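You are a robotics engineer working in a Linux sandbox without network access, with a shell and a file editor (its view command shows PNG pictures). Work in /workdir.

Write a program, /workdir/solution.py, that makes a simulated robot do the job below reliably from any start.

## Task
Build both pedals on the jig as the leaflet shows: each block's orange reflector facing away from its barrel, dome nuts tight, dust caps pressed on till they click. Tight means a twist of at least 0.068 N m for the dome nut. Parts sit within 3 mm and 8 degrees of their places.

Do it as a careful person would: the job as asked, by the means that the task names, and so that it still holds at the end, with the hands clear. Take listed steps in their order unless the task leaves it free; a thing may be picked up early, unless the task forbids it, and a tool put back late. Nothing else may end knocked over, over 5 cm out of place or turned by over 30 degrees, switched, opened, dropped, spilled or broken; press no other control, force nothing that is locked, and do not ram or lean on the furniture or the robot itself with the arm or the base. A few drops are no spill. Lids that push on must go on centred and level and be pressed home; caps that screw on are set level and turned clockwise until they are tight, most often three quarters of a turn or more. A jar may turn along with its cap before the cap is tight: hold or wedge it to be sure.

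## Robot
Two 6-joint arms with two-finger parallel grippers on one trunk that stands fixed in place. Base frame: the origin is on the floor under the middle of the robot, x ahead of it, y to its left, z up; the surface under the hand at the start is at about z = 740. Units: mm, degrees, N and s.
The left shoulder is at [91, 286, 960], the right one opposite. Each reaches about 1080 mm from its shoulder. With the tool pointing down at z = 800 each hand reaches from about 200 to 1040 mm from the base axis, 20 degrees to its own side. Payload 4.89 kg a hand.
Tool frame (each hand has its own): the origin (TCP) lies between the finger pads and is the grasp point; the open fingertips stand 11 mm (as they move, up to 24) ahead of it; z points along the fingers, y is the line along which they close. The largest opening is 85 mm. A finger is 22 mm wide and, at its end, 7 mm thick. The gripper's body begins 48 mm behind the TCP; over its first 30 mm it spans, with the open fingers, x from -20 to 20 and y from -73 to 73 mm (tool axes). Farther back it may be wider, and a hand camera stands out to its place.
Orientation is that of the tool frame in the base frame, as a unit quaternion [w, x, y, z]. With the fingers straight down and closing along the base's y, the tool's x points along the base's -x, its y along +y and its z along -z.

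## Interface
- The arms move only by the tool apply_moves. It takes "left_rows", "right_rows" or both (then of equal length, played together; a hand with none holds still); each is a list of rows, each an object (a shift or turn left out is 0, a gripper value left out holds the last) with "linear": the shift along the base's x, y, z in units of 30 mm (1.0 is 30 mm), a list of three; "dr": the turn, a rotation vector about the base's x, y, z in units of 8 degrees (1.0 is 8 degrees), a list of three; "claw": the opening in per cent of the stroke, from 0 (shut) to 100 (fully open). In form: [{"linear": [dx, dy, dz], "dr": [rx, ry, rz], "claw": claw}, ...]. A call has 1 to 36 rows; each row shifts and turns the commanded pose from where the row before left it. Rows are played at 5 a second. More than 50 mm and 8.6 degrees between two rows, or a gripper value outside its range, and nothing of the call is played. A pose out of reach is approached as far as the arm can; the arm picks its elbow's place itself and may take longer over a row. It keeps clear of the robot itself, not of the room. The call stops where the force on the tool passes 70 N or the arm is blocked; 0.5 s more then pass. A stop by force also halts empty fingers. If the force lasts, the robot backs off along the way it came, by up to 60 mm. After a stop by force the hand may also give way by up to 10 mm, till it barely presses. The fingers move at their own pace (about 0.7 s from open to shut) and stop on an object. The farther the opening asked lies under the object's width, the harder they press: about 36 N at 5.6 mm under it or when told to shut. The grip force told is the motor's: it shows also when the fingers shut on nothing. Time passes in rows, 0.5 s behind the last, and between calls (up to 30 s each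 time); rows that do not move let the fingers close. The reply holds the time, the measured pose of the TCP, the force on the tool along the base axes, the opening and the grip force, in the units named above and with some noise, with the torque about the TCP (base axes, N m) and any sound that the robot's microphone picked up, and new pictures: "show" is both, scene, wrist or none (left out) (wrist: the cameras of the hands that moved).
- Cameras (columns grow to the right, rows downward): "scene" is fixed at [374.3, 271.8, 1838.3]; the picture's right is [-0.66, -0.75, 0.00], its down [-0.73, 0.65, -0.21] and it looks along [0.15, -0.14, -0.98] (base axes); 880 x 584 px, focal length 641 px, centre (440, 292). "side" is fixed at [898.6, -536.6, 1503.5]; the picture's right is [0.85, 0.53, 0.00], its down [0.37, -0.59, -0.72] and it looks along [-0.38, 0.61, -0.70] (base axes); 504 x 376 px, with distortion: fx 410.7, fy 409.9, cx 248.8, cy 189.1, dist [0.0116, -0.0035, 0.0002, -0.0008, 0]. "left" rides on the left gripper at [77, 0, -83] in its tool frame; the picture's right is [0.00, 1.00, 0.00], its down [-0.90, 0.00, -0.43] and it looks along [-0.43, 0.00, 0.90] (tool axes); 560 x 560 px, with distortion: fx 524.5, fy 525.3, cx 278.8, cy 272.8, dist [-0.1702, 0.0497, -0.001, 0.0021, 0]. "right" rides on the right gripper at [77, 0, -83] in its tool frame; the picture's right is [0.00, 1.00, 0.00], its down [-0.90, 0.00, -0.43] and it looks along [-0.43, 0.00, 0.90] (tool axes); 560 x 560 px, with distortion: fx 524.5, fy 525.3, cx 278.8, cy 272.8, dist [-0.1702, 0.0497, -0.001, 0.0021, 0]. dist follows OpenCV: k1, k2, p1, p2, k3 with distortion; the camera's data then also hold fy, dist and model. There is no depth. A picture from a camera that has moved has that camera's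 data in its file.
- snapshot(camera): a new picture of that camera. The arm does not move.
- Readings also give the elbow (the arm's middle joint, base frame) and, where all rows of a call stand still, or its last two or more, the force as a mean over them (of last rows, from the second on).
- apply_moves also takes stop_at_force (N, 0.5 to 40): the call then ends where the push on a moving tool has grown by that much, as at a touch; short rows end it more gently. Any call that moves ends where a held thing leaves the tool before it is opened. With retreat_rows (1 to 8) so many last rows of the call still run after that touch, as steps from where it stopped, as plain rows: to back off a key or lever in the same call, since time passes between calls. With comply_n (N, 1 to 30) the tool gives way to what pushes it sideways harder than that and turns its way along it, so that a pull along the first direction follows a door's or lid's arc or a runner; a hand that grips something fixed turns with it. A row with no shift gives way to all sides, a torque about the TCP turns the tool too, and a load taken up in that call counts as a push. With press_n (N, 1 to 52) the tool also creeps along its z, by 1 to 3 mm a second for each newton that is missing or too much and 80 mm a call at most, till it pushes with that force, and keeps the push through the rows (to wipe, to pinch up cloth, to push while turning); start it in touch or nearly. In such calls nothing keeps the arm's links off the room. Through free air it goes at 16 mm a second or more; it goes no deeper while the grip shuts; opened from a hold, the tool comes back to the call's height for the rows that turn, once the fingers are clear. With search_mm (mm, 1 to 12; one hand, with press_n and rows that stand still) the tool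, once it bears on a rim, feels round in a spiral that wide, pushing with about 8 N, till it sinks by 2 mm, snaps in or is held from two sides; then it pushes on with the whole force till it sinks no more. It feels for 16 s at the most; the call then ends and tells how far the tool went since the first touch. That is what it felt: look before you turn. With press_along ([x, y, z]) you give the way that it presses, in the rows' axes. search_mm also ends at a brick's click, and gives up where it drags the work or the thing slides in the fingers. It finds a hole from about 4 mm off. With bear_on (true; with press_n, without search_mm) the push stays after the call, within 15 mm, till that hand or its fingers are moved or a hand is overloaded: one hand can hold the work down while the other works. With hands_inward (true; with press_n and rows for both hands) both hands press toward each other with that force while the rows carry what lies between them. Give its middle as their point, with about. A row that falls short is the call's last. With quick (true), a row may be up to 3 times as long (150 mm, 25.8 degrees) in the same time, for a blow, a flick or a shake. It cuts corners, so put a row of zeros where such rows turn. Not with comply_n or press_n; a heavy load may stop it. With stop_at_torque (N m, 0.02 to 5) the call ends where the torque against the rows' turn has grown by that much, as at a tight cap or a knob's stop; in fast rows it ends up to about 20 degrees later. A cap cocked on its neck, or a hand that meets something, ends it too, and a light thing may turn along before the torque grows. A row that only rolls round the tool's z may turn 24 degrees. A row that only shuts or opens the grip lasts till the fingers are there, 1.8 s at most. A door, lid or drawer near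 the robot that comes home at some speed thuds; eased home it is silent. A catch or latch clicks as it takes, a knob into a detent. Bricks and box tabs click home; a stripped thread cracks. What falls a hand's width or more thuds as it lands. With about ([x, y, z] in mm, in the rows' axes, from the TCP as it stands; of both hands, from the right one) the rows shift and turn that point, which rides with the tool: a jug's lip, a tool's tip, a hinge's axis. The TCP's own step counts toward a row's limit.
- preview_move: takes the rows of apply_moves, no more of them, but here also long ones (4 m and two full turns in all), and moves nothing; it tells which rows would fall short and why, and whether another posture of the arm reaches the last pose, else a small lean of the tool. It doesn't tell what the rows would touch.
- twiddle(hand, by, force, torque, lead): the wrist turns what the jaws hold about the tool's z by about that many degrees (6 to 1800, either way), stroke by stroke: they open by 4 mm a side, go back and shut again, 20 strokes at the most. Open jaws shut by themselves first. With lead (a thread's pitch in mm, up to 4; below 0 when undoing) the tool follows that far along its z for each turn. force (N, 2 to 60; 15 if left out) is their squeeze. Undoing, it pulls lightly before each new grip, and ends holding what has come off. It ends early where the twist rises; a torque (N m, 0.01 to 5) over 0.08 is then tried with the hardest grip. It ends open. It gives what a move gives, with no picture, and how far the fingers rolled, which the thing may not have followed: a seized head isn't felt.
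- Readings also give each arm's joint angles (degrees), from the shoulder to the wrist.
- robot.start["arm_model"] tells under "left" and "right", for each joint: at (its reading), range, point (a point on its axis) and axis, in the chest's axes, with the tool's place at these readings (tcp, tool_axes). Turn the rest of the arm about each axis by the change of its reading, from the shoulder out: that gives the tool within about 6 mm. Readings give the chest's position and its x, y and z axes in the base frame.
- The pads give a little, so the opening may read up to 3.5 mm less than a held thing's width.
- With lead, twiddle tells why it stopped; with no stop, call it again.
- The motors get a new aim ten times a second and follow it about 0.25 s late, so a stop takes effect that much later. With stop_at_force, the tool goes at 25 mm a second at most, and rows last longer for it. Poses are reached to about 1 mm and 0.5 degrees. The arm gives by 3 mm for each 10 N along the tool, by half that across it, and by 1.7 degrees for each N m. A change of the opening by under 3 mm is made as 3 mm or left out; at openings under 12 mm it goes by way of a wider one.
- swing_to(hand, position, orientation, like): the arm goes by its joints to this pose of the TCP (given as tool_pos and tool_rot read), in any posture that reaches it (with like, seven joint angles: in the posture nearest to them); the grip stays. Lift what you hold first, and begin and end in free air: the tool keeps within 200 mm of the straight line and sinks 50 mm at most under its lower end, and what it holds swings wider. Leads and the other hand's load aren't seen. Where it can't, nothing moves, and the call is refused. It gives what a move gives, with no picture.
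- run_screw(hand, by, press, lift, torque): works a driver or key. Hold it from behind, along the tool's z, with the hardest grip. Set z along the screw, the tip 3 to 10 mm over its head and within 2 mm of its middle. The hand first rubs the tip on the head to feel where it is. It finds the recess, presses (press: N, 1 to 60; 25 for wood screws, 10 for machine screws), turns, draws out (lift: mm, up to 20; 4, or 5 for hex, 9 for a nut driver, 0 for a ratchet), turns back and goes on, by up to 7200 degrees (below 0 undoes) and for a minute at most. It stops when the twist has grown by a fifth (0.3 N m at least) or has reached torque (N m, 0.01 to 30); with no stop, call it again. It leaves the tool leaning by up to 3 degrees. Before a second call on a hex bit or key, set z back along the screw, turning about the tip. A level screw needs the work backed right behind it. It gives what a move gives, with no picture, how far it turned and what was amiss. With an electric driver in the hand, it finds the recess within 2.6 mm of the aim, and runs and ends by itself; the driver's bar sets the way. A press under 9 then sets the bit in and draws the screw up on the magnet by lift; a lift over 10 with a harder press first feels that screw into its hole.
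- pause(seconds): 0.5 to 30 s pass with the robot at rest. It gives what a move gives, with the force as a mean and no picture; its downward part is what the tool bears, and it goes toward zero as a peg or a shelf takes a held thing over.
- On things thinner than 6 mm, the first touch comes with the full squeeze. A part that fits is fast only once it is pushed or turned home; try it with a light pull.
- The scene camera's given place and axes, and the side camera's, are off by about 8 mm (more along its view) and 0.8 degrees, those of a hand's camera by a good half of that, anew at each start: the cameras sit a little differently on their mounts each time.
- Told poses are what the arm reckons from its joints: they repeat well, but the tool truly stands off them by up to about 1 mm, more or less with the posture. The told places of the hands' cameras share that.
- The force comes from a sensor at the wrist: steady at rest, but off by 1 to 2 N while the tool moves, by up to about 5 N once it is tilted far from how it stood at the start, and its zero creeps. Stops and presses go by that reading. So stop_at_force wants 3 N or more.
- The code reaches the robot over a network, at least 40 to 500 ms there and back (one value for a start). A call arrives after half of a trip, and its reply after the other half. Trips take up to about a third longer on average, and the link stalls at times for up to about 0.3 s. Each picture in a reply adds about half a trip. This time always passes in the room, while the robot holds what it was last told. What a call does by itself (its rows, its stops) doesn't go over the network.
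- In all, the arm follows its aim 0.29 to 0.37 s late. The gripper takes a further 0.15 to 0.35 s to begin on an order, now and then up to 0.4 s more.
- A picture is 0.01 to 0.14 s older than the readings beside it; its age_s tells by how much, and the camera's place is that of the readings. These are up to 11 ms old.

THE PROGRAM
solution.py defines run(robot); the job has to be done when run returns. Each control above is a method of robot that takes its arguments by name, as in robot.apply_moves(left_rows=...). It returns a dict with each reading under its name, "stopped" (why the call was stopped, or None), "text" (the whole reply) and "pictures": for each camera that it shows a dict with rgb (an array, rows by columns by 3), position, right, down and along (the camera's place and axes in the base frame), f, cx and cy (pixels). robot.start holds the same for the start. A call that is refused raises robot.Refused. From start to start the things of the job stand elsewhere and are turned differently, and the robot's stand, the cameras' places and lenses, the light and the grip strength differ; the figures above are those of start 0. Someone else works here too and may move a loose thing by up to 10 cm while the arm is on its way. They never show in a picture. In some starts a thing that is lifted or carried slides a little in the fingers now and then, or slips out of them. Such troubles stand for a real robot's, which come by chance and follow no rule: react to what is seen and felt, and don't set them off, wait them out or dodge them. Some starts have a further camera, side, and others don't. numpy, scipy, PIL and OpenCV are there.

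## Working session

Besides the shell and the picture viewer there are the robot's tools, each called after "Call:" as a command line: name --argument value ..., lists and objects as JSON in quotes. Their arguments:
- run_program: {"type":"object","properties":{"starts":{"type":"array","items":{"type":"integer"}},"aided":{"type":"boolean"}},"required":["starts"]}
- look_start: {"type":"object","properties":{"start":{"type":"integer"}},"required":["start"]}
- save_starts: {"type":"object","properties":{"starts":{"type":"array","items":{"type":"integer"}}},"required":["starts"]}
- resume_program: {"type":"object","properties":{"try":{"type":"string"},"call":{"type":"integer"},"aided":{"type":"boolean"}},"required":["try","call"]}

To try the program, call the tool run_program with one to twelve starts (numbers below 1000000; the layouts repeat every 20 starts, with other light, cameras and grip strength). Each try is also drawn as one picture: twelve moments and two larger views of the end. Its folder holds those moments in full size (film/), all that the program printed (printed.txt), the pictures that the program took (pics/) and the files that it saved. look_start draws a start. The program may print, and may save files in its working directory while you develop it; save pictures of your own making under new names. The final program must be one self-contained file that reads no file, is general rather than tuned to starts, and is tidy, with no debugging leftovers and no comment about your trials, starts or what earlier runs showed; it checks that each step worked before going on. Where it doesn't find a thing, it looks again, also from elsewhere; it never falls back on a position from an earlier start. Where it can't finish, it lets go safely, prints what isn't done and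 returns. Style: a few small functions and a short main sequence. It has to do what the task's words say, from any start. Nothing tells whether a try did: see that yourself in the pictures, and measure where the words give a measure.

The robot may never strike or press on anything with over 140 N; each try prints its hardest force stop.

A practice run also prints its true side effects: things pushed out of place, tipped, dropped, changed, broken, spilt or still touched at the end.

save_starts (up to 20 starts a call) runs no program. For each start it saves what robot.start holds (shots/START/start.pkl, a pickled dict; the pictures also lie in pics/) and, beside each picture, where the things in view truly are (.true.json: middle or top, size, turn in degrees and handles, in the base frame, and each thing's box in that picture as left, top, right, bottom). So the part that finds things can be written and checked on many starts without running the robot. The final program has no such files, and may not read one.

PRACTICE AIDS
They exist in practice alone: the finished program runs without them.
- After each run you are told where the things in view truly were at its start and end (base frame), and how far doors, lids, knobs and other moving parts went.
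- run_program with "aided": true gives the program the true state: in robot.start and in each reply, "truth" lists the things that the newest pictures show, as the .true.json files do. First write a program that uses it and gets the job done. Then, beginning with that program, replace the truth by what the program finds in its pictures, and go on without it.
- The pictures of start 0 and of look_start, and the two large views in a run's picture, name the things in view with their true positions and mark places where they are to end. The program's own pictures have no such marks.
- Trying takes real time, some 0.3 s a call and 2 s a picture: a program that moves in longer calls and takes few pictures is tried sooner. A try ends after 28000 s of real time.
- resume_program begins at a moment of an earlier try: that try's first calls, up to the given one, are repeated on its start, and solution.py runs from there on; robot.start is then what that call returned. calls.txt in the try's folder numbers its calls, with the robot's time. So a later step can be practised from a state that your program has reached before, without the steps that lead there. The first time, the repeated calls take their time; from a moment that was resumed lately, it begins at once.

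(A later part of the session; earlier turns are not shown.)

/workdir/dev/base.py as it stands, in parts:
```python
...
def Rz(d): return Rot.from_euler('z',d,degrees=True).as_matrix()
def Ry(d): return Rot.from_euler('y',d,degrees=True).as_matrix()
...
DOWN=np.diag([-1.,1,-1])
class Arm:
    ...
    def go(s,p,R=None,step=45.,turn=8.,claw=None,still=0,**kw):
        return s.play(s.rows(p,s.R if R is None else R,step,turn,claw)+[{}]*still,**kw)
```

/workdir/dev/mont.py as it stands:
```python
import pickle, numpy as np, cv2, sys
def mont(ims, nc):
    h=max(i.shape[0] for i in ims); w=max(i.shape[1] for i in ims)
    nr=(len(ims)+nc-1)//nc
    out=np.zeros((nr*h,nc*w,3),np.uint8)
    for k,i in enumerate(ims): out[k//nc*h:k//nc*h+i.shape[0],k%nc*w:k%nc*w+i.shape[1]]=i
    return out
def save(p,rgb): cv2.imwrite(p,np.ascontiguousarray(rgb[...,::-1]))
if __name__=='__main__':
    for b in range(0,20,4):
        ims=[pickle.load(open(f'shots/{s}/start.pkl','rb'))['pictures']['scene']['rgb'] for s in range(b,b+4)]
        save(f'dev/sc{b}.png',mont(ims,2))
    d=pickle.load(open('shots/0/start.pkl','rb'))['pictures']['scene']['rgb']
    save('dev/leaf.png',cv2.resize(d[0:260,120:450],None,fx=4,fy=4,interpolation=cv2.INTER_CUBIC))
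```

Call:
run_program --starts '[0]' --aided true

```text
start 0: the program ran to its end; ended at 28 s after 13 calls; force stops 0; side effects: none; picture: runs/002_start0/film.png
truly, at the start (base frame, mm): ball bearing middle [556.0, 214.0, 764.0], turned -90.0 degrees; inner plate with tie rods middle [761.0, 374.0, 806.0], turned -90.0 degrees; pedal barrel middle [780.0, 241.0, 790.0], turned -111.0 degrees; outer plate middle [601.0, 369.0, 764.0], turned -90.0 degrees; rubber block middle [681.0, 344.0, 790.0], turned 180.0 degrees; rubber block middle [804.0, 512.0, 790.0], turned -106.0 degrees; ball bearing middle [556.0, 74.0, 764.0], turned -90.0 degrees; inner plate with tie rods middle [761.0, -86.0, 806.0], turned -90.0 degrees; pedal barrel middle [636.0, -280.0, 776.0], turned -47.0 degrees; outer plate middle [601.0, -81.0, 764.0], turned -90.0 degrees; rubber block middle [755.0, 50.0, 790.0], turned -59.0 degrees; rubber block middle [601.0, -182.0, 790.0], turned 48.0 degrees; dome nut middle [531.0, 344.0, 768.0], turned -90.0 degrees; dome nut middle [531.0, 404.0, 768.0], turned -90.0 degrees; dust cap middle [612.0, 514.0, 763.0], turned -109.0 degrees; dome nut middle [531.0, -56.0, 768.0], turned -90.0 degrees
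truly, at the end (base frame, mm): ball bearing middle [556.0, 214.0, 764.0], turned -90.0 degrees; inner plate with tie rods middle [761.0, 374.0, 806.0], turned -90.0 degrees; pedal barrel middle [780.0, 241.0, 790.0], turned -111.0 degrees; outer plate middle [601.0, 369.0, 764.0], turned -90.0 degrees; rubber block middle [681.0, 344.0, 790.0], turned 180.0 degrees; rubber block middle [804.0, 512.0, 790.0], turned -106.0 degrees; ball bearing middle [556.0, 74.0, 764.0], turned -90.0 degrees; inner plate with tie rods middle [761.0, -86.0, 806.0], turned -90.0 degrees; pedal barrel middle [636.0, -280.0, 776.0], turned -47.0 degrees; outer plate middle [601.0, -81.0, 764.0], turned -90.0 degrees; rubber block middle [755.0, 50.0, 790.0], turned -59.0 degrees; rubber block middle [601.0, -182.0, 790.0], turned 48.0 degrees; dust cap middle [612.0, 514.0, 763.0], turned -109.0 degrees; dome nut middle [531.0, -56.0, 768.0], turned -90.0 degrees; dome nut middle [531.0, -116.0, 768.0], turned -90.0 degrees; dust cap middle [673.0, -160.0, 763.0], turned -56.0 degrees
0.6]
left_tool_rot: [-0.001, -0.003, 1.0, 0.0]
left_wrist_force: [-0.7, -0.1, 0.1]
left_mean force: [-0.44, 0.16, 0.0]
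left_torque: [-0.03, -0.1, -0.02]
left_finger_gap: 85.0
left_gripper_force: 0.0
left_joint angles: [-7.5, 30.1, 0.0, 84.9, 114.9, 90.0, -7.2]
left_elbow: [272.0, 441.1, 1328.0]
right_tool_pos: [449.7, -299.9, 1049.9]
right_tool_rot: [0.0, 0.0, 1.0, 0.0]
right_wrist_force: [0.4, -0.4, 0.2]
right_mean force: [0.31, -0.26, 0.15]
right_torque: [0.06, 0.05, 0.02]
right_finger_gap: 85.0
right_gripper_force: 0.1
right_joint angles: [-2.1, -13.4, 0.0, 115.4, 102.0, 90.0, -2.1]
right_elbow: [-38.0, -408.9, 1372.9]
left joints allow a turn about the tool's z of: [160.0, -180.0]
chest position: [0.1, 0.1, 959.9]
chest axes: [[1.0, 0.0, -0.0001], [0.0, 1.0, 0.0], [0.0001, 0.0, 1.0]]
cap clock: 22.7
left_tool_pos: [611.5, 514.2, 880.2]
left_tool_rot: [0.0, -0.003, 1.0, 0.0]
left_wrist_force: [-1.4, 0.1, -0.2]
left_mean force: [-1.53, 0.52, -0.07]
left_torque: [-0.04, -0.21, 0.0]
left_finger_gap: 85.0
left_gripper_force: 0.2
left_joint angles: [-23.5, 18.4, 0.0, 109.5, 127.9, 90.1, -23.3]
left_elbow: [185.9, 467.0, 1362.9]
right_tool_pos: [449.7, -299.9, 1049.9]
right_tool_rot: [0.0, 0.0, 1.0, 0.0]
right_wrist_force: [0.3, -0.3, 0.1]
right_mean force: [0.25, -0.62, 0.05]
right_torque: [0.04, 0.05, 0.0]
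right_finger_gap: 85.0
right_gripper_force: 0.1
right_joint angles: [-2.1, -13.4, 0.0, 115.4, 102.0, 90.0, -2.1]
right_elbow: [-38.0, -408.9, 1372.9]
left joints allow a turn about the tool's z of: [150.0, -190.0]
chest position: [0.0, 0.1, 959.9]
chest axes: [[1.0, 0.0001, 0.0], [-0.0001, 1.0, 0.0], [0.0, 0.0, 1.0]]
barrel clock: 25.6
left_tool_pos: [770.2, 241.4, 899.6]
left_tool_rot: [-0.001, -0.003, 1.0, 0.0]
left_wrist_force: [-1.2, -0.2, 0.1]
left_mean force: [-0.59, -0.64, 0.3]
left_torque: [0.0, -0.16, -0.02]
left_finger_gap: 85.0
left_gripper_force: 0.0
left_joint angles: [3.6, 37.7, 0.0, 75.5, 113.2, 90.0, 3.8]
left_elbow: [318.9, 396.9, 1295.8]
right_tool_pos: [449.6, -299.9, 1050.0]
right_tool_rot: [0.0, 0.0, 1.0, 0.0]
right_wrist_force: [0.3, 0.0, 0.3]
right_mean force: [0.12, -0.13, 0.08]
right_torque: [0.0, 0.06, 0.01]
right_finger_gap: 85.0
right_gripper_force: 0.0
right_joint angles: [-2.1, -13.4, 0.0, 115.4, 102.0, 90.0, -2.0]
right_elbow: [-38.0, -408.9, 1372.9]
left joints allow a turn about the tool's z of: [170.0, -170.0]
chest position: [0.0, -0.0, 959.9]
chest axes: [[1.0, -0.0001, 0.0], [0.0001, 1.0, 0.0001], [0.0, -0.0001, 1.0]]
```

```bash
cd /workdir; ls runs/002_start0 runs/002_start0/*/; cat runs/002_start0/calls.txt | cut -c1-200; python3 -c "
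import pickle,sys; sys.path.insert(0,'dev')
from mont import *
o=pickle.load(open('runs/002_start0/explore.pkl','rb'))
print(o[0][1].keys())
ims=[r['pictures']['left']['rgb'] for n,r in o]
save('dev/a.png',mont([cv2.resize(i[::-1,::-1],None,fx=1.6,fy=1.6,interpolation=cv2.INTER_CUBIC) for i in ims[:2]],2))
save('dev/b.png',mont(ims[2:],3))
"
```

```text
runs/002_start0:
calls.txt
explore.pkl
film
film.png
pics
printed.txt
solution.py

runs/002_start0/film/:
00_0s.png
01_0s.png
02_6s.png
03_6s.png
04_12s.png
05_12s.png
06_18s.png
07_18s.png
08_26s.png
09_26s.png
10_28s.png
11_28s.png

runs/002_start0/pics/:
000_left.json
000_left.png
000_right.json
000_right.png
000_scene.json
000_scene.png
000_side.json
000_side.png
002_left.json
002_left.png
003_left.json
003_left.png
005_left.json
005_left.png
006_left.json
006_left.png
007_left.json
007_left.png
009_left.json
009_left.png
010_left.json
010_left.png
011_left.json
011_left.png
013_left.json
013_left.png
014_left.json
014_left.png
015_left.json
015_left.png
1 1.5 s apply_moves
2 3.8 s apply_moves
3 5.8 s apply_moves
4 7.9 s apply_moves
5 9.9 s apply_moves
6 12.2 s apply_moves
7 14.4 s apply_moves
8 16.5 s apply_moves
9 18.4 s apply_moves
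10 20.4 s apply_moves
11 22.7 s apply_moves
12 25.6 s apply_moves
13 27.6 s apply_moves
dict_keys(['stopped', 'text', 'clock', 'left_tool_pos', 'left_tool_rot', 'left_wrist_force', 'left_mean force', 'left_torque', 'left_finger_gap', 'left_gripper_force', 'left_joint angles', 'left_elbow', 'right_tool_pos', 'right_tool_rot', 'right_wrist_force', 'right_mean force', 'right_torque', 'right_finger_gap', 'right_gripper_force', 'right_joint angles', 'right_elbow', "left joints allow a turn about the tool's z of", 'chest position', 'chest axes', 'truth', 'pictures'])
```

View /workdir/dev/a.png

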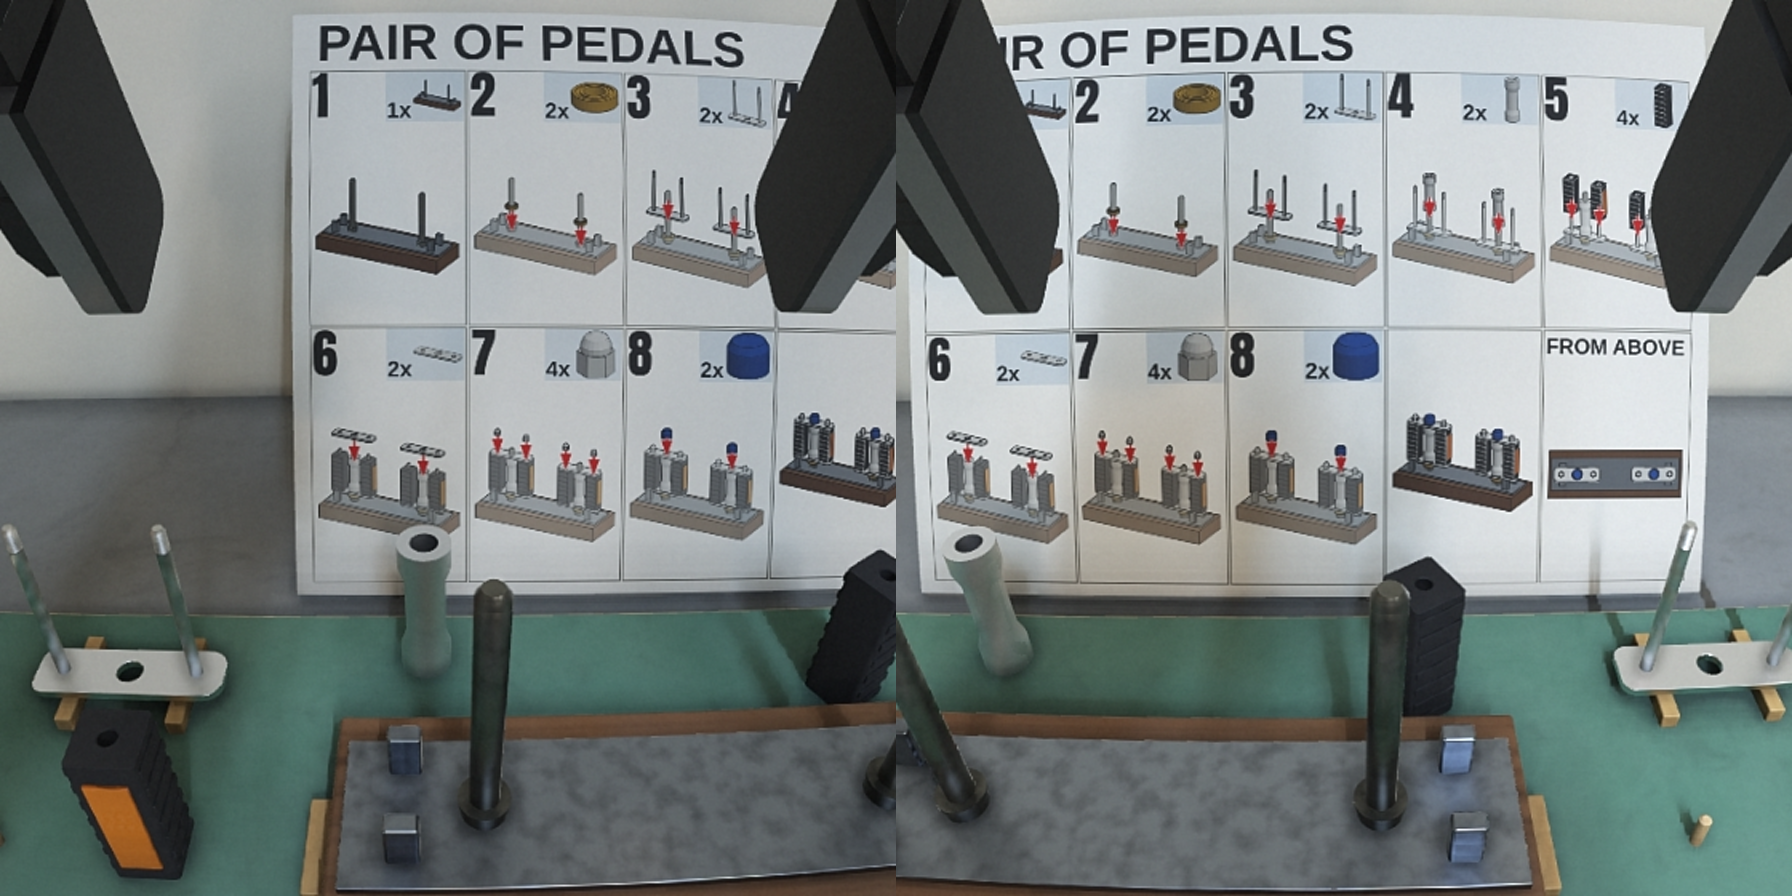

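View /workdir/dev/b.png

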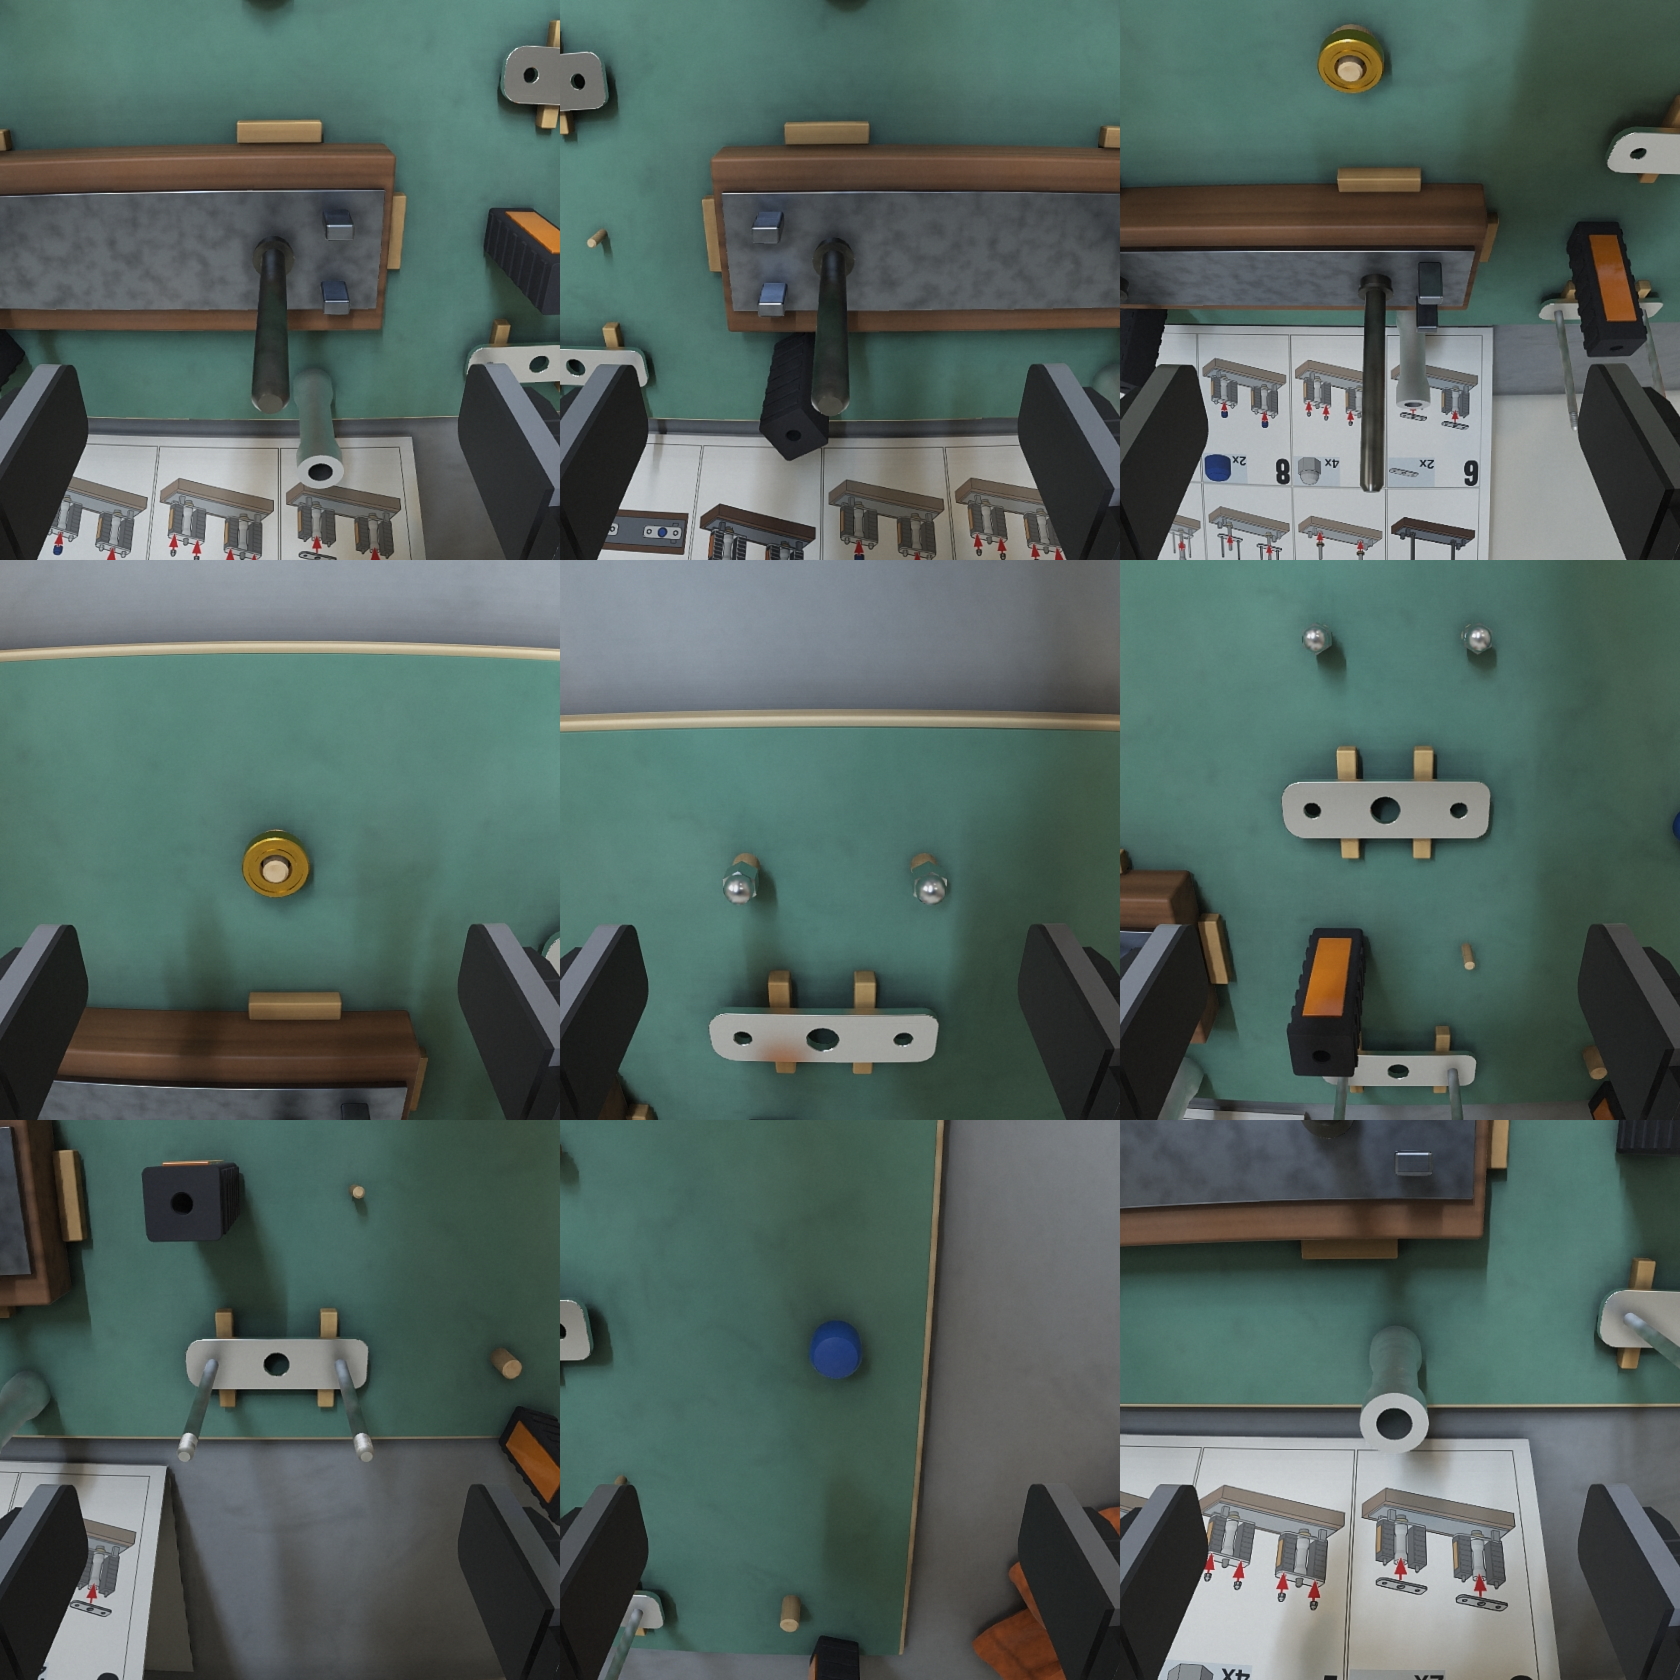

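View /workdir/runs/002_start0/film.png

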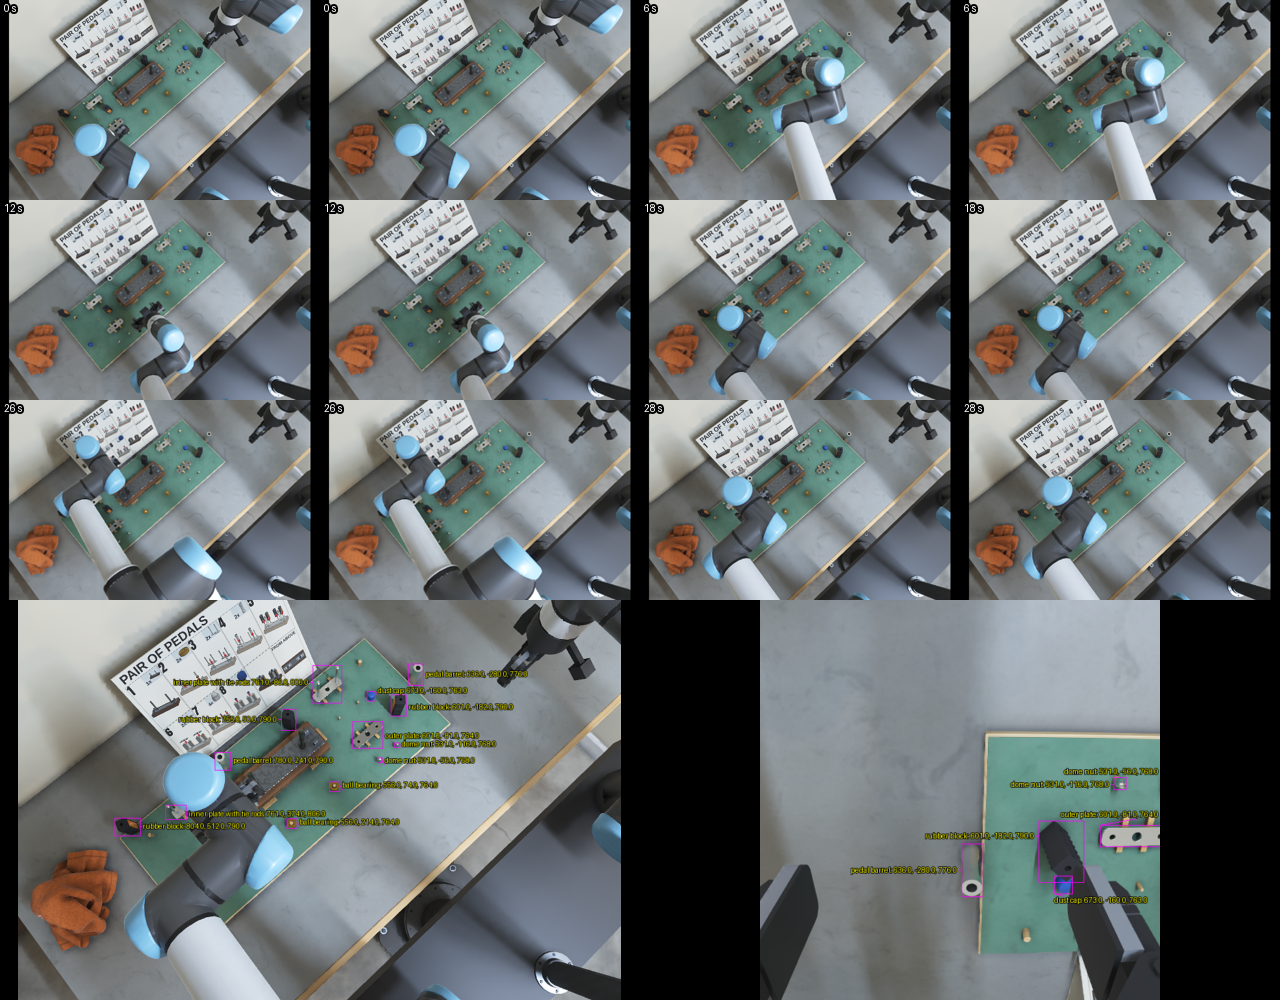

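```bash
cd /workdir; cat dev/base.py > solution.py; cat >> solution.py <<'E'
def run(robot):
    L=Arm(robot,'left'); R=Arm(robot,'right')
    out=[]
    def view(a,t,yaw,tilt,dist,name,claw=None):
        Rm=Rz(yaw)@Ry(tilt)@DOWN
        along=Rm@np.array([-0.43,0,0.903])
        p=np.array(t)-along*dist-Rm@np.array([77,0,-83.])
        r=a.go(p,Rm,still=2,show='wrist',claw=claw)
        print(name,p.round(),r[a.side+'_tool_pos'],r[a.side+'_finger_gap'],r['stopped'])
        out.append((name,{k:v for k,v in r.items() if k!='text'}))
    R.go([450,-300,1050])
    for nm,t,d in (('outer',[601,369,766],230),('inner',[761,374,800],210),('spin',[690,219,840],200)):
        for yaw,tilt in ((0,25),(0,0),(0,-25),(60,0),(120,10),(-60,0),(-120,10)):
            if nm!='outer' and tilt==25: tilt=15
            view(L,t,yaw,tilt,d,nm)
    L.go([560,300,950],DOWN)
    view(L,[531,404,768],0,0,150,'nut'); view(L,[531,404,768],70,-20,150,'nut')
    view(L,[612,514,763],0,0,160,'cap'); view(L,[612,514,763],-30,-25,170,'cap')
    L.go([560,300,900],DOWN)
    view(L,[556,214,764],0,0,160,'bearing'); view(L,[556,214,764],0,-25,170,'bearing')
    L.go([430,300,950],DOWN)
    for c in (100,80,60,45,30,20,12,0):
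        r=L.go([430,300,850],DOWN,still=5,claw=c,show='wrist'); out.append(('claw',{k:v for k,v in r.items() if k!='text'}))
        print(c,r['left_finger_gap'])
    # other hand looks at the gripper
    L.go([430,100,900],DOWN,claw=100)
    Rm=Rz(90)@Ry(-55)@DOWN
    for c in (100,45,12):
        L.go(L.p,claw=c,still=5)
        view(R,[430,100,960],90,-55,330,'hand')
    L.go(L.p,Rz(90)@DOWN)
    for c in (100,45,12):
        L.go(L.p,claw=c,still=5)
        view(R,[430,100,960],90,-55,330,'hand')
    pickle.dump(out,open('explore.pkl','wb'))
E
```

```text
(no output)
```

Call:
run_program --starts '[0]'

```text
start 0: the program ran to its end; ended at 142 s after 53 calls; force stops 0; side effects: none; picture: runs/003_start0/film.png
truly, at the start (base frame, mm): ball bearing middle [556.0, 214.0, 764.0], turned -90.0 degrees; inner plate with tie rods middle [761.0, 374.0, 806.0], turned -90.0 degrees; pedal barrel middle [780.0, 241.0, 790.0], turned -111.0 degrees; outer plate middle [601.0, 369.0, 764.0], turned -90.0 degrees; rubber block middle [681.0, 344.0, 790.0], turned 180.0 degrees; rubber block middle [804.0, 512.0, 790.0], turned -106.0 degrees; ball bearing middle [556.0, 74.0, 764.0], turned -90.0 degrees; inner plate with tie rods middle [761.0, -86.0, 806.0], turned -90.0 degrees; pedal barrel middle [636.0, -280.0, 776.0], turned -47.0 degrees; outer plate middle [601.0, -81.0, 764.0], turned -90.0 degrees; rubber block middle [755.0, 50.0, 790.0], turned -59.0 degrees; rubber block middle [601.0, -182.0, 790.0], turned 48.0 degrees; dome nut middle [531.0, 344.0, 768.0], turned -90.0 degrees; dome nut middle [531.0, 404.0, 768.0], turned -90.0 degrees; dust cap middle [612.0, 514.0, 763.0], turned -109.0 degrees; dome nut middle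 [531.0, -56.0, 768.0], turned -90.0 degrees
truly, at the end (base frame, mm): ball bearing middle [556.0, 214.0, 764.0], turned -90.0 degrees; inner plate with tie rods middle [761.0, 374.0, 806.0], turned -90.0 degrees; pedal barrel middle [780.0, 241.0, 790.0], turned -111.0 degrees; outer plate middle [601.0, 369.0, 764.0], turned -90.0 degrees; rubber block middle [681.0, 344.0, 790.0], turned 180.0 degrees; rubber block middle [804.0, 512.0, 790.0], turned -106.0 degrees; ball bearing middle [556.0, 74.0, 764.0], turned -90.0 degrees; inner plate with tie rods middle [761.0, -86.0, 806.0], turned -90.0 degrees; pedal barrel middle [636.0, -280.0, 776.0], turned -47.0 degrees; outer plate middle [601.0, -81.0, 764.0], turned -90.0 degrees; rubber block middle [755.0, 50.0, 790.0], turned -59.0 degrees; rubber block middle [601.0, -182.0, 790.0], turned 48.0 degrees; dome nut middle [531.0, 344.0, 768.0], turned -90.0 degrees; dome nut middle [531.0, 404.0, 768.0], turned -90.0 degrees; dust cap middle [612.0, 514.0, 763.0], turned -109.0 degrees; dome nut middle [531.0, -56.0, 768.0], turned -90.0 degrees
outer [634. 369. 888.] [634.2, 368.8, 887.7] 85.0 None
outer [579. 369. 891.] [578.6, 368.8, 890.6] 85.0 None
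outer [528. 369. 870.] [528.1, 369.1, 870.0] 85.0 None
outer [590. 350. 891.] [589.9, 350.2, 890.7] 85.0 None
outer [601. 369. 893.] [600.9, 369.1, 892.1] 85.0 None
outer [590. 388. 891.] [589.0, 387.5, 890.5] 85.0 None
outer [601. 369. 893.] [600.2, 368.2, 891.6] 85.0 None
inner [776. 374. 906.] [774.6, 372.9, 905.9] 85.0 None
inner [748. 374. 907.] [746.6, 373.1, 906.0] 85.0 None
inner [704. 374. 891.] [702.5, 373.2, 890.6] 85.0 None
inner [754. 362. 907.] [752.9, 361.3, 906.1] 85.0 None
inner [758. 379. 907.] [757.1, 377.8, 906.9] 85.0 None
inner [754. 386. 907.] [752.4, 384.2, 906.9] 85.0 None
inner [758. 369. 907.] [757.3, 368.5, 907.7] 85.0 None
spin [707. 219. 937.] [705.0, 218.3, 935.6] 85.0 None
spin [681. 219. 938.] [679.8, 217.6, 937.0] 85.0 None
spin [641. 219. 925.] [638.8, 217.8, 924.3] 85.0 None
spin [686. 211. 938.] [684.2, 209.8, 937.3] 85.0 None
spin [686. 226. 938.] [685.3, 224.0, 937.0] 85.0 None
spin [686. 227. 938.] [685.1, 224.3, 937.0] 85.0 None
spin [686. 212. 938.] [686.1, 209.5, 937.1] 85.0 None
nut [544. 404. 820.] [542.5, 402.1, 819.7] 85.0 None
nut [529. 398. 822.] [528.2, 396.0, 821.1] 85.0 None
cap [620. 514. 824.] [619.1, 511.6, 823.8] 85.0 None
cap [589. 527. 829.] [588.2, 525.1, 828.5] 85.0 None
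bearing [564. 214. 825.] [562.9, 211.2, 825.4] 85.0 None
bearing [530. 214. 830.] [528.8, 211.7, 829.4] 85.0 None
100 85.0
80 68.2
60 51.1
45 38.2
30 25.4
20 17.2
12 10.5
0 0.0
hand [ 430. -113. 1030.] [430.1, -113.1, 1030.4] 85.0 None
hand [ 430. -113. 1030.] [430.0, -113.2, 1030.4] 85.0 None
hand [ 430. -113. 1030.] [430.0, -113.2, 1030.4] 85.0 None
hand [ 430. -113. 1030.] [430.0, -113.2, 1030.4] 85.0 None
hand [ 430. -113. 1030.] [430.0, -113.2, 1030.4] 85.0 None
hand [ 430. -113. 1030.] [430.0, -113.2, 1030.4] 85.0 None
```

```bash
cd /workdir; python3 -c "
import pickle,sys; sys.path.insert(0,'dev')
from mont import *
o=pickle.load(open('runs/003_start0/explore.pkl','rb'))
ims=[list(r['pictures'].values())[0]['rgb'] for n,r in o]
save('dev/a.png',mont([ims[i] for i in (35,37,38,40,27,33)],3))
save('dev/b.png',mont([ims[i] for i in (9,16,21,22,24,26)],3))
"
```

```text
(no output)
```

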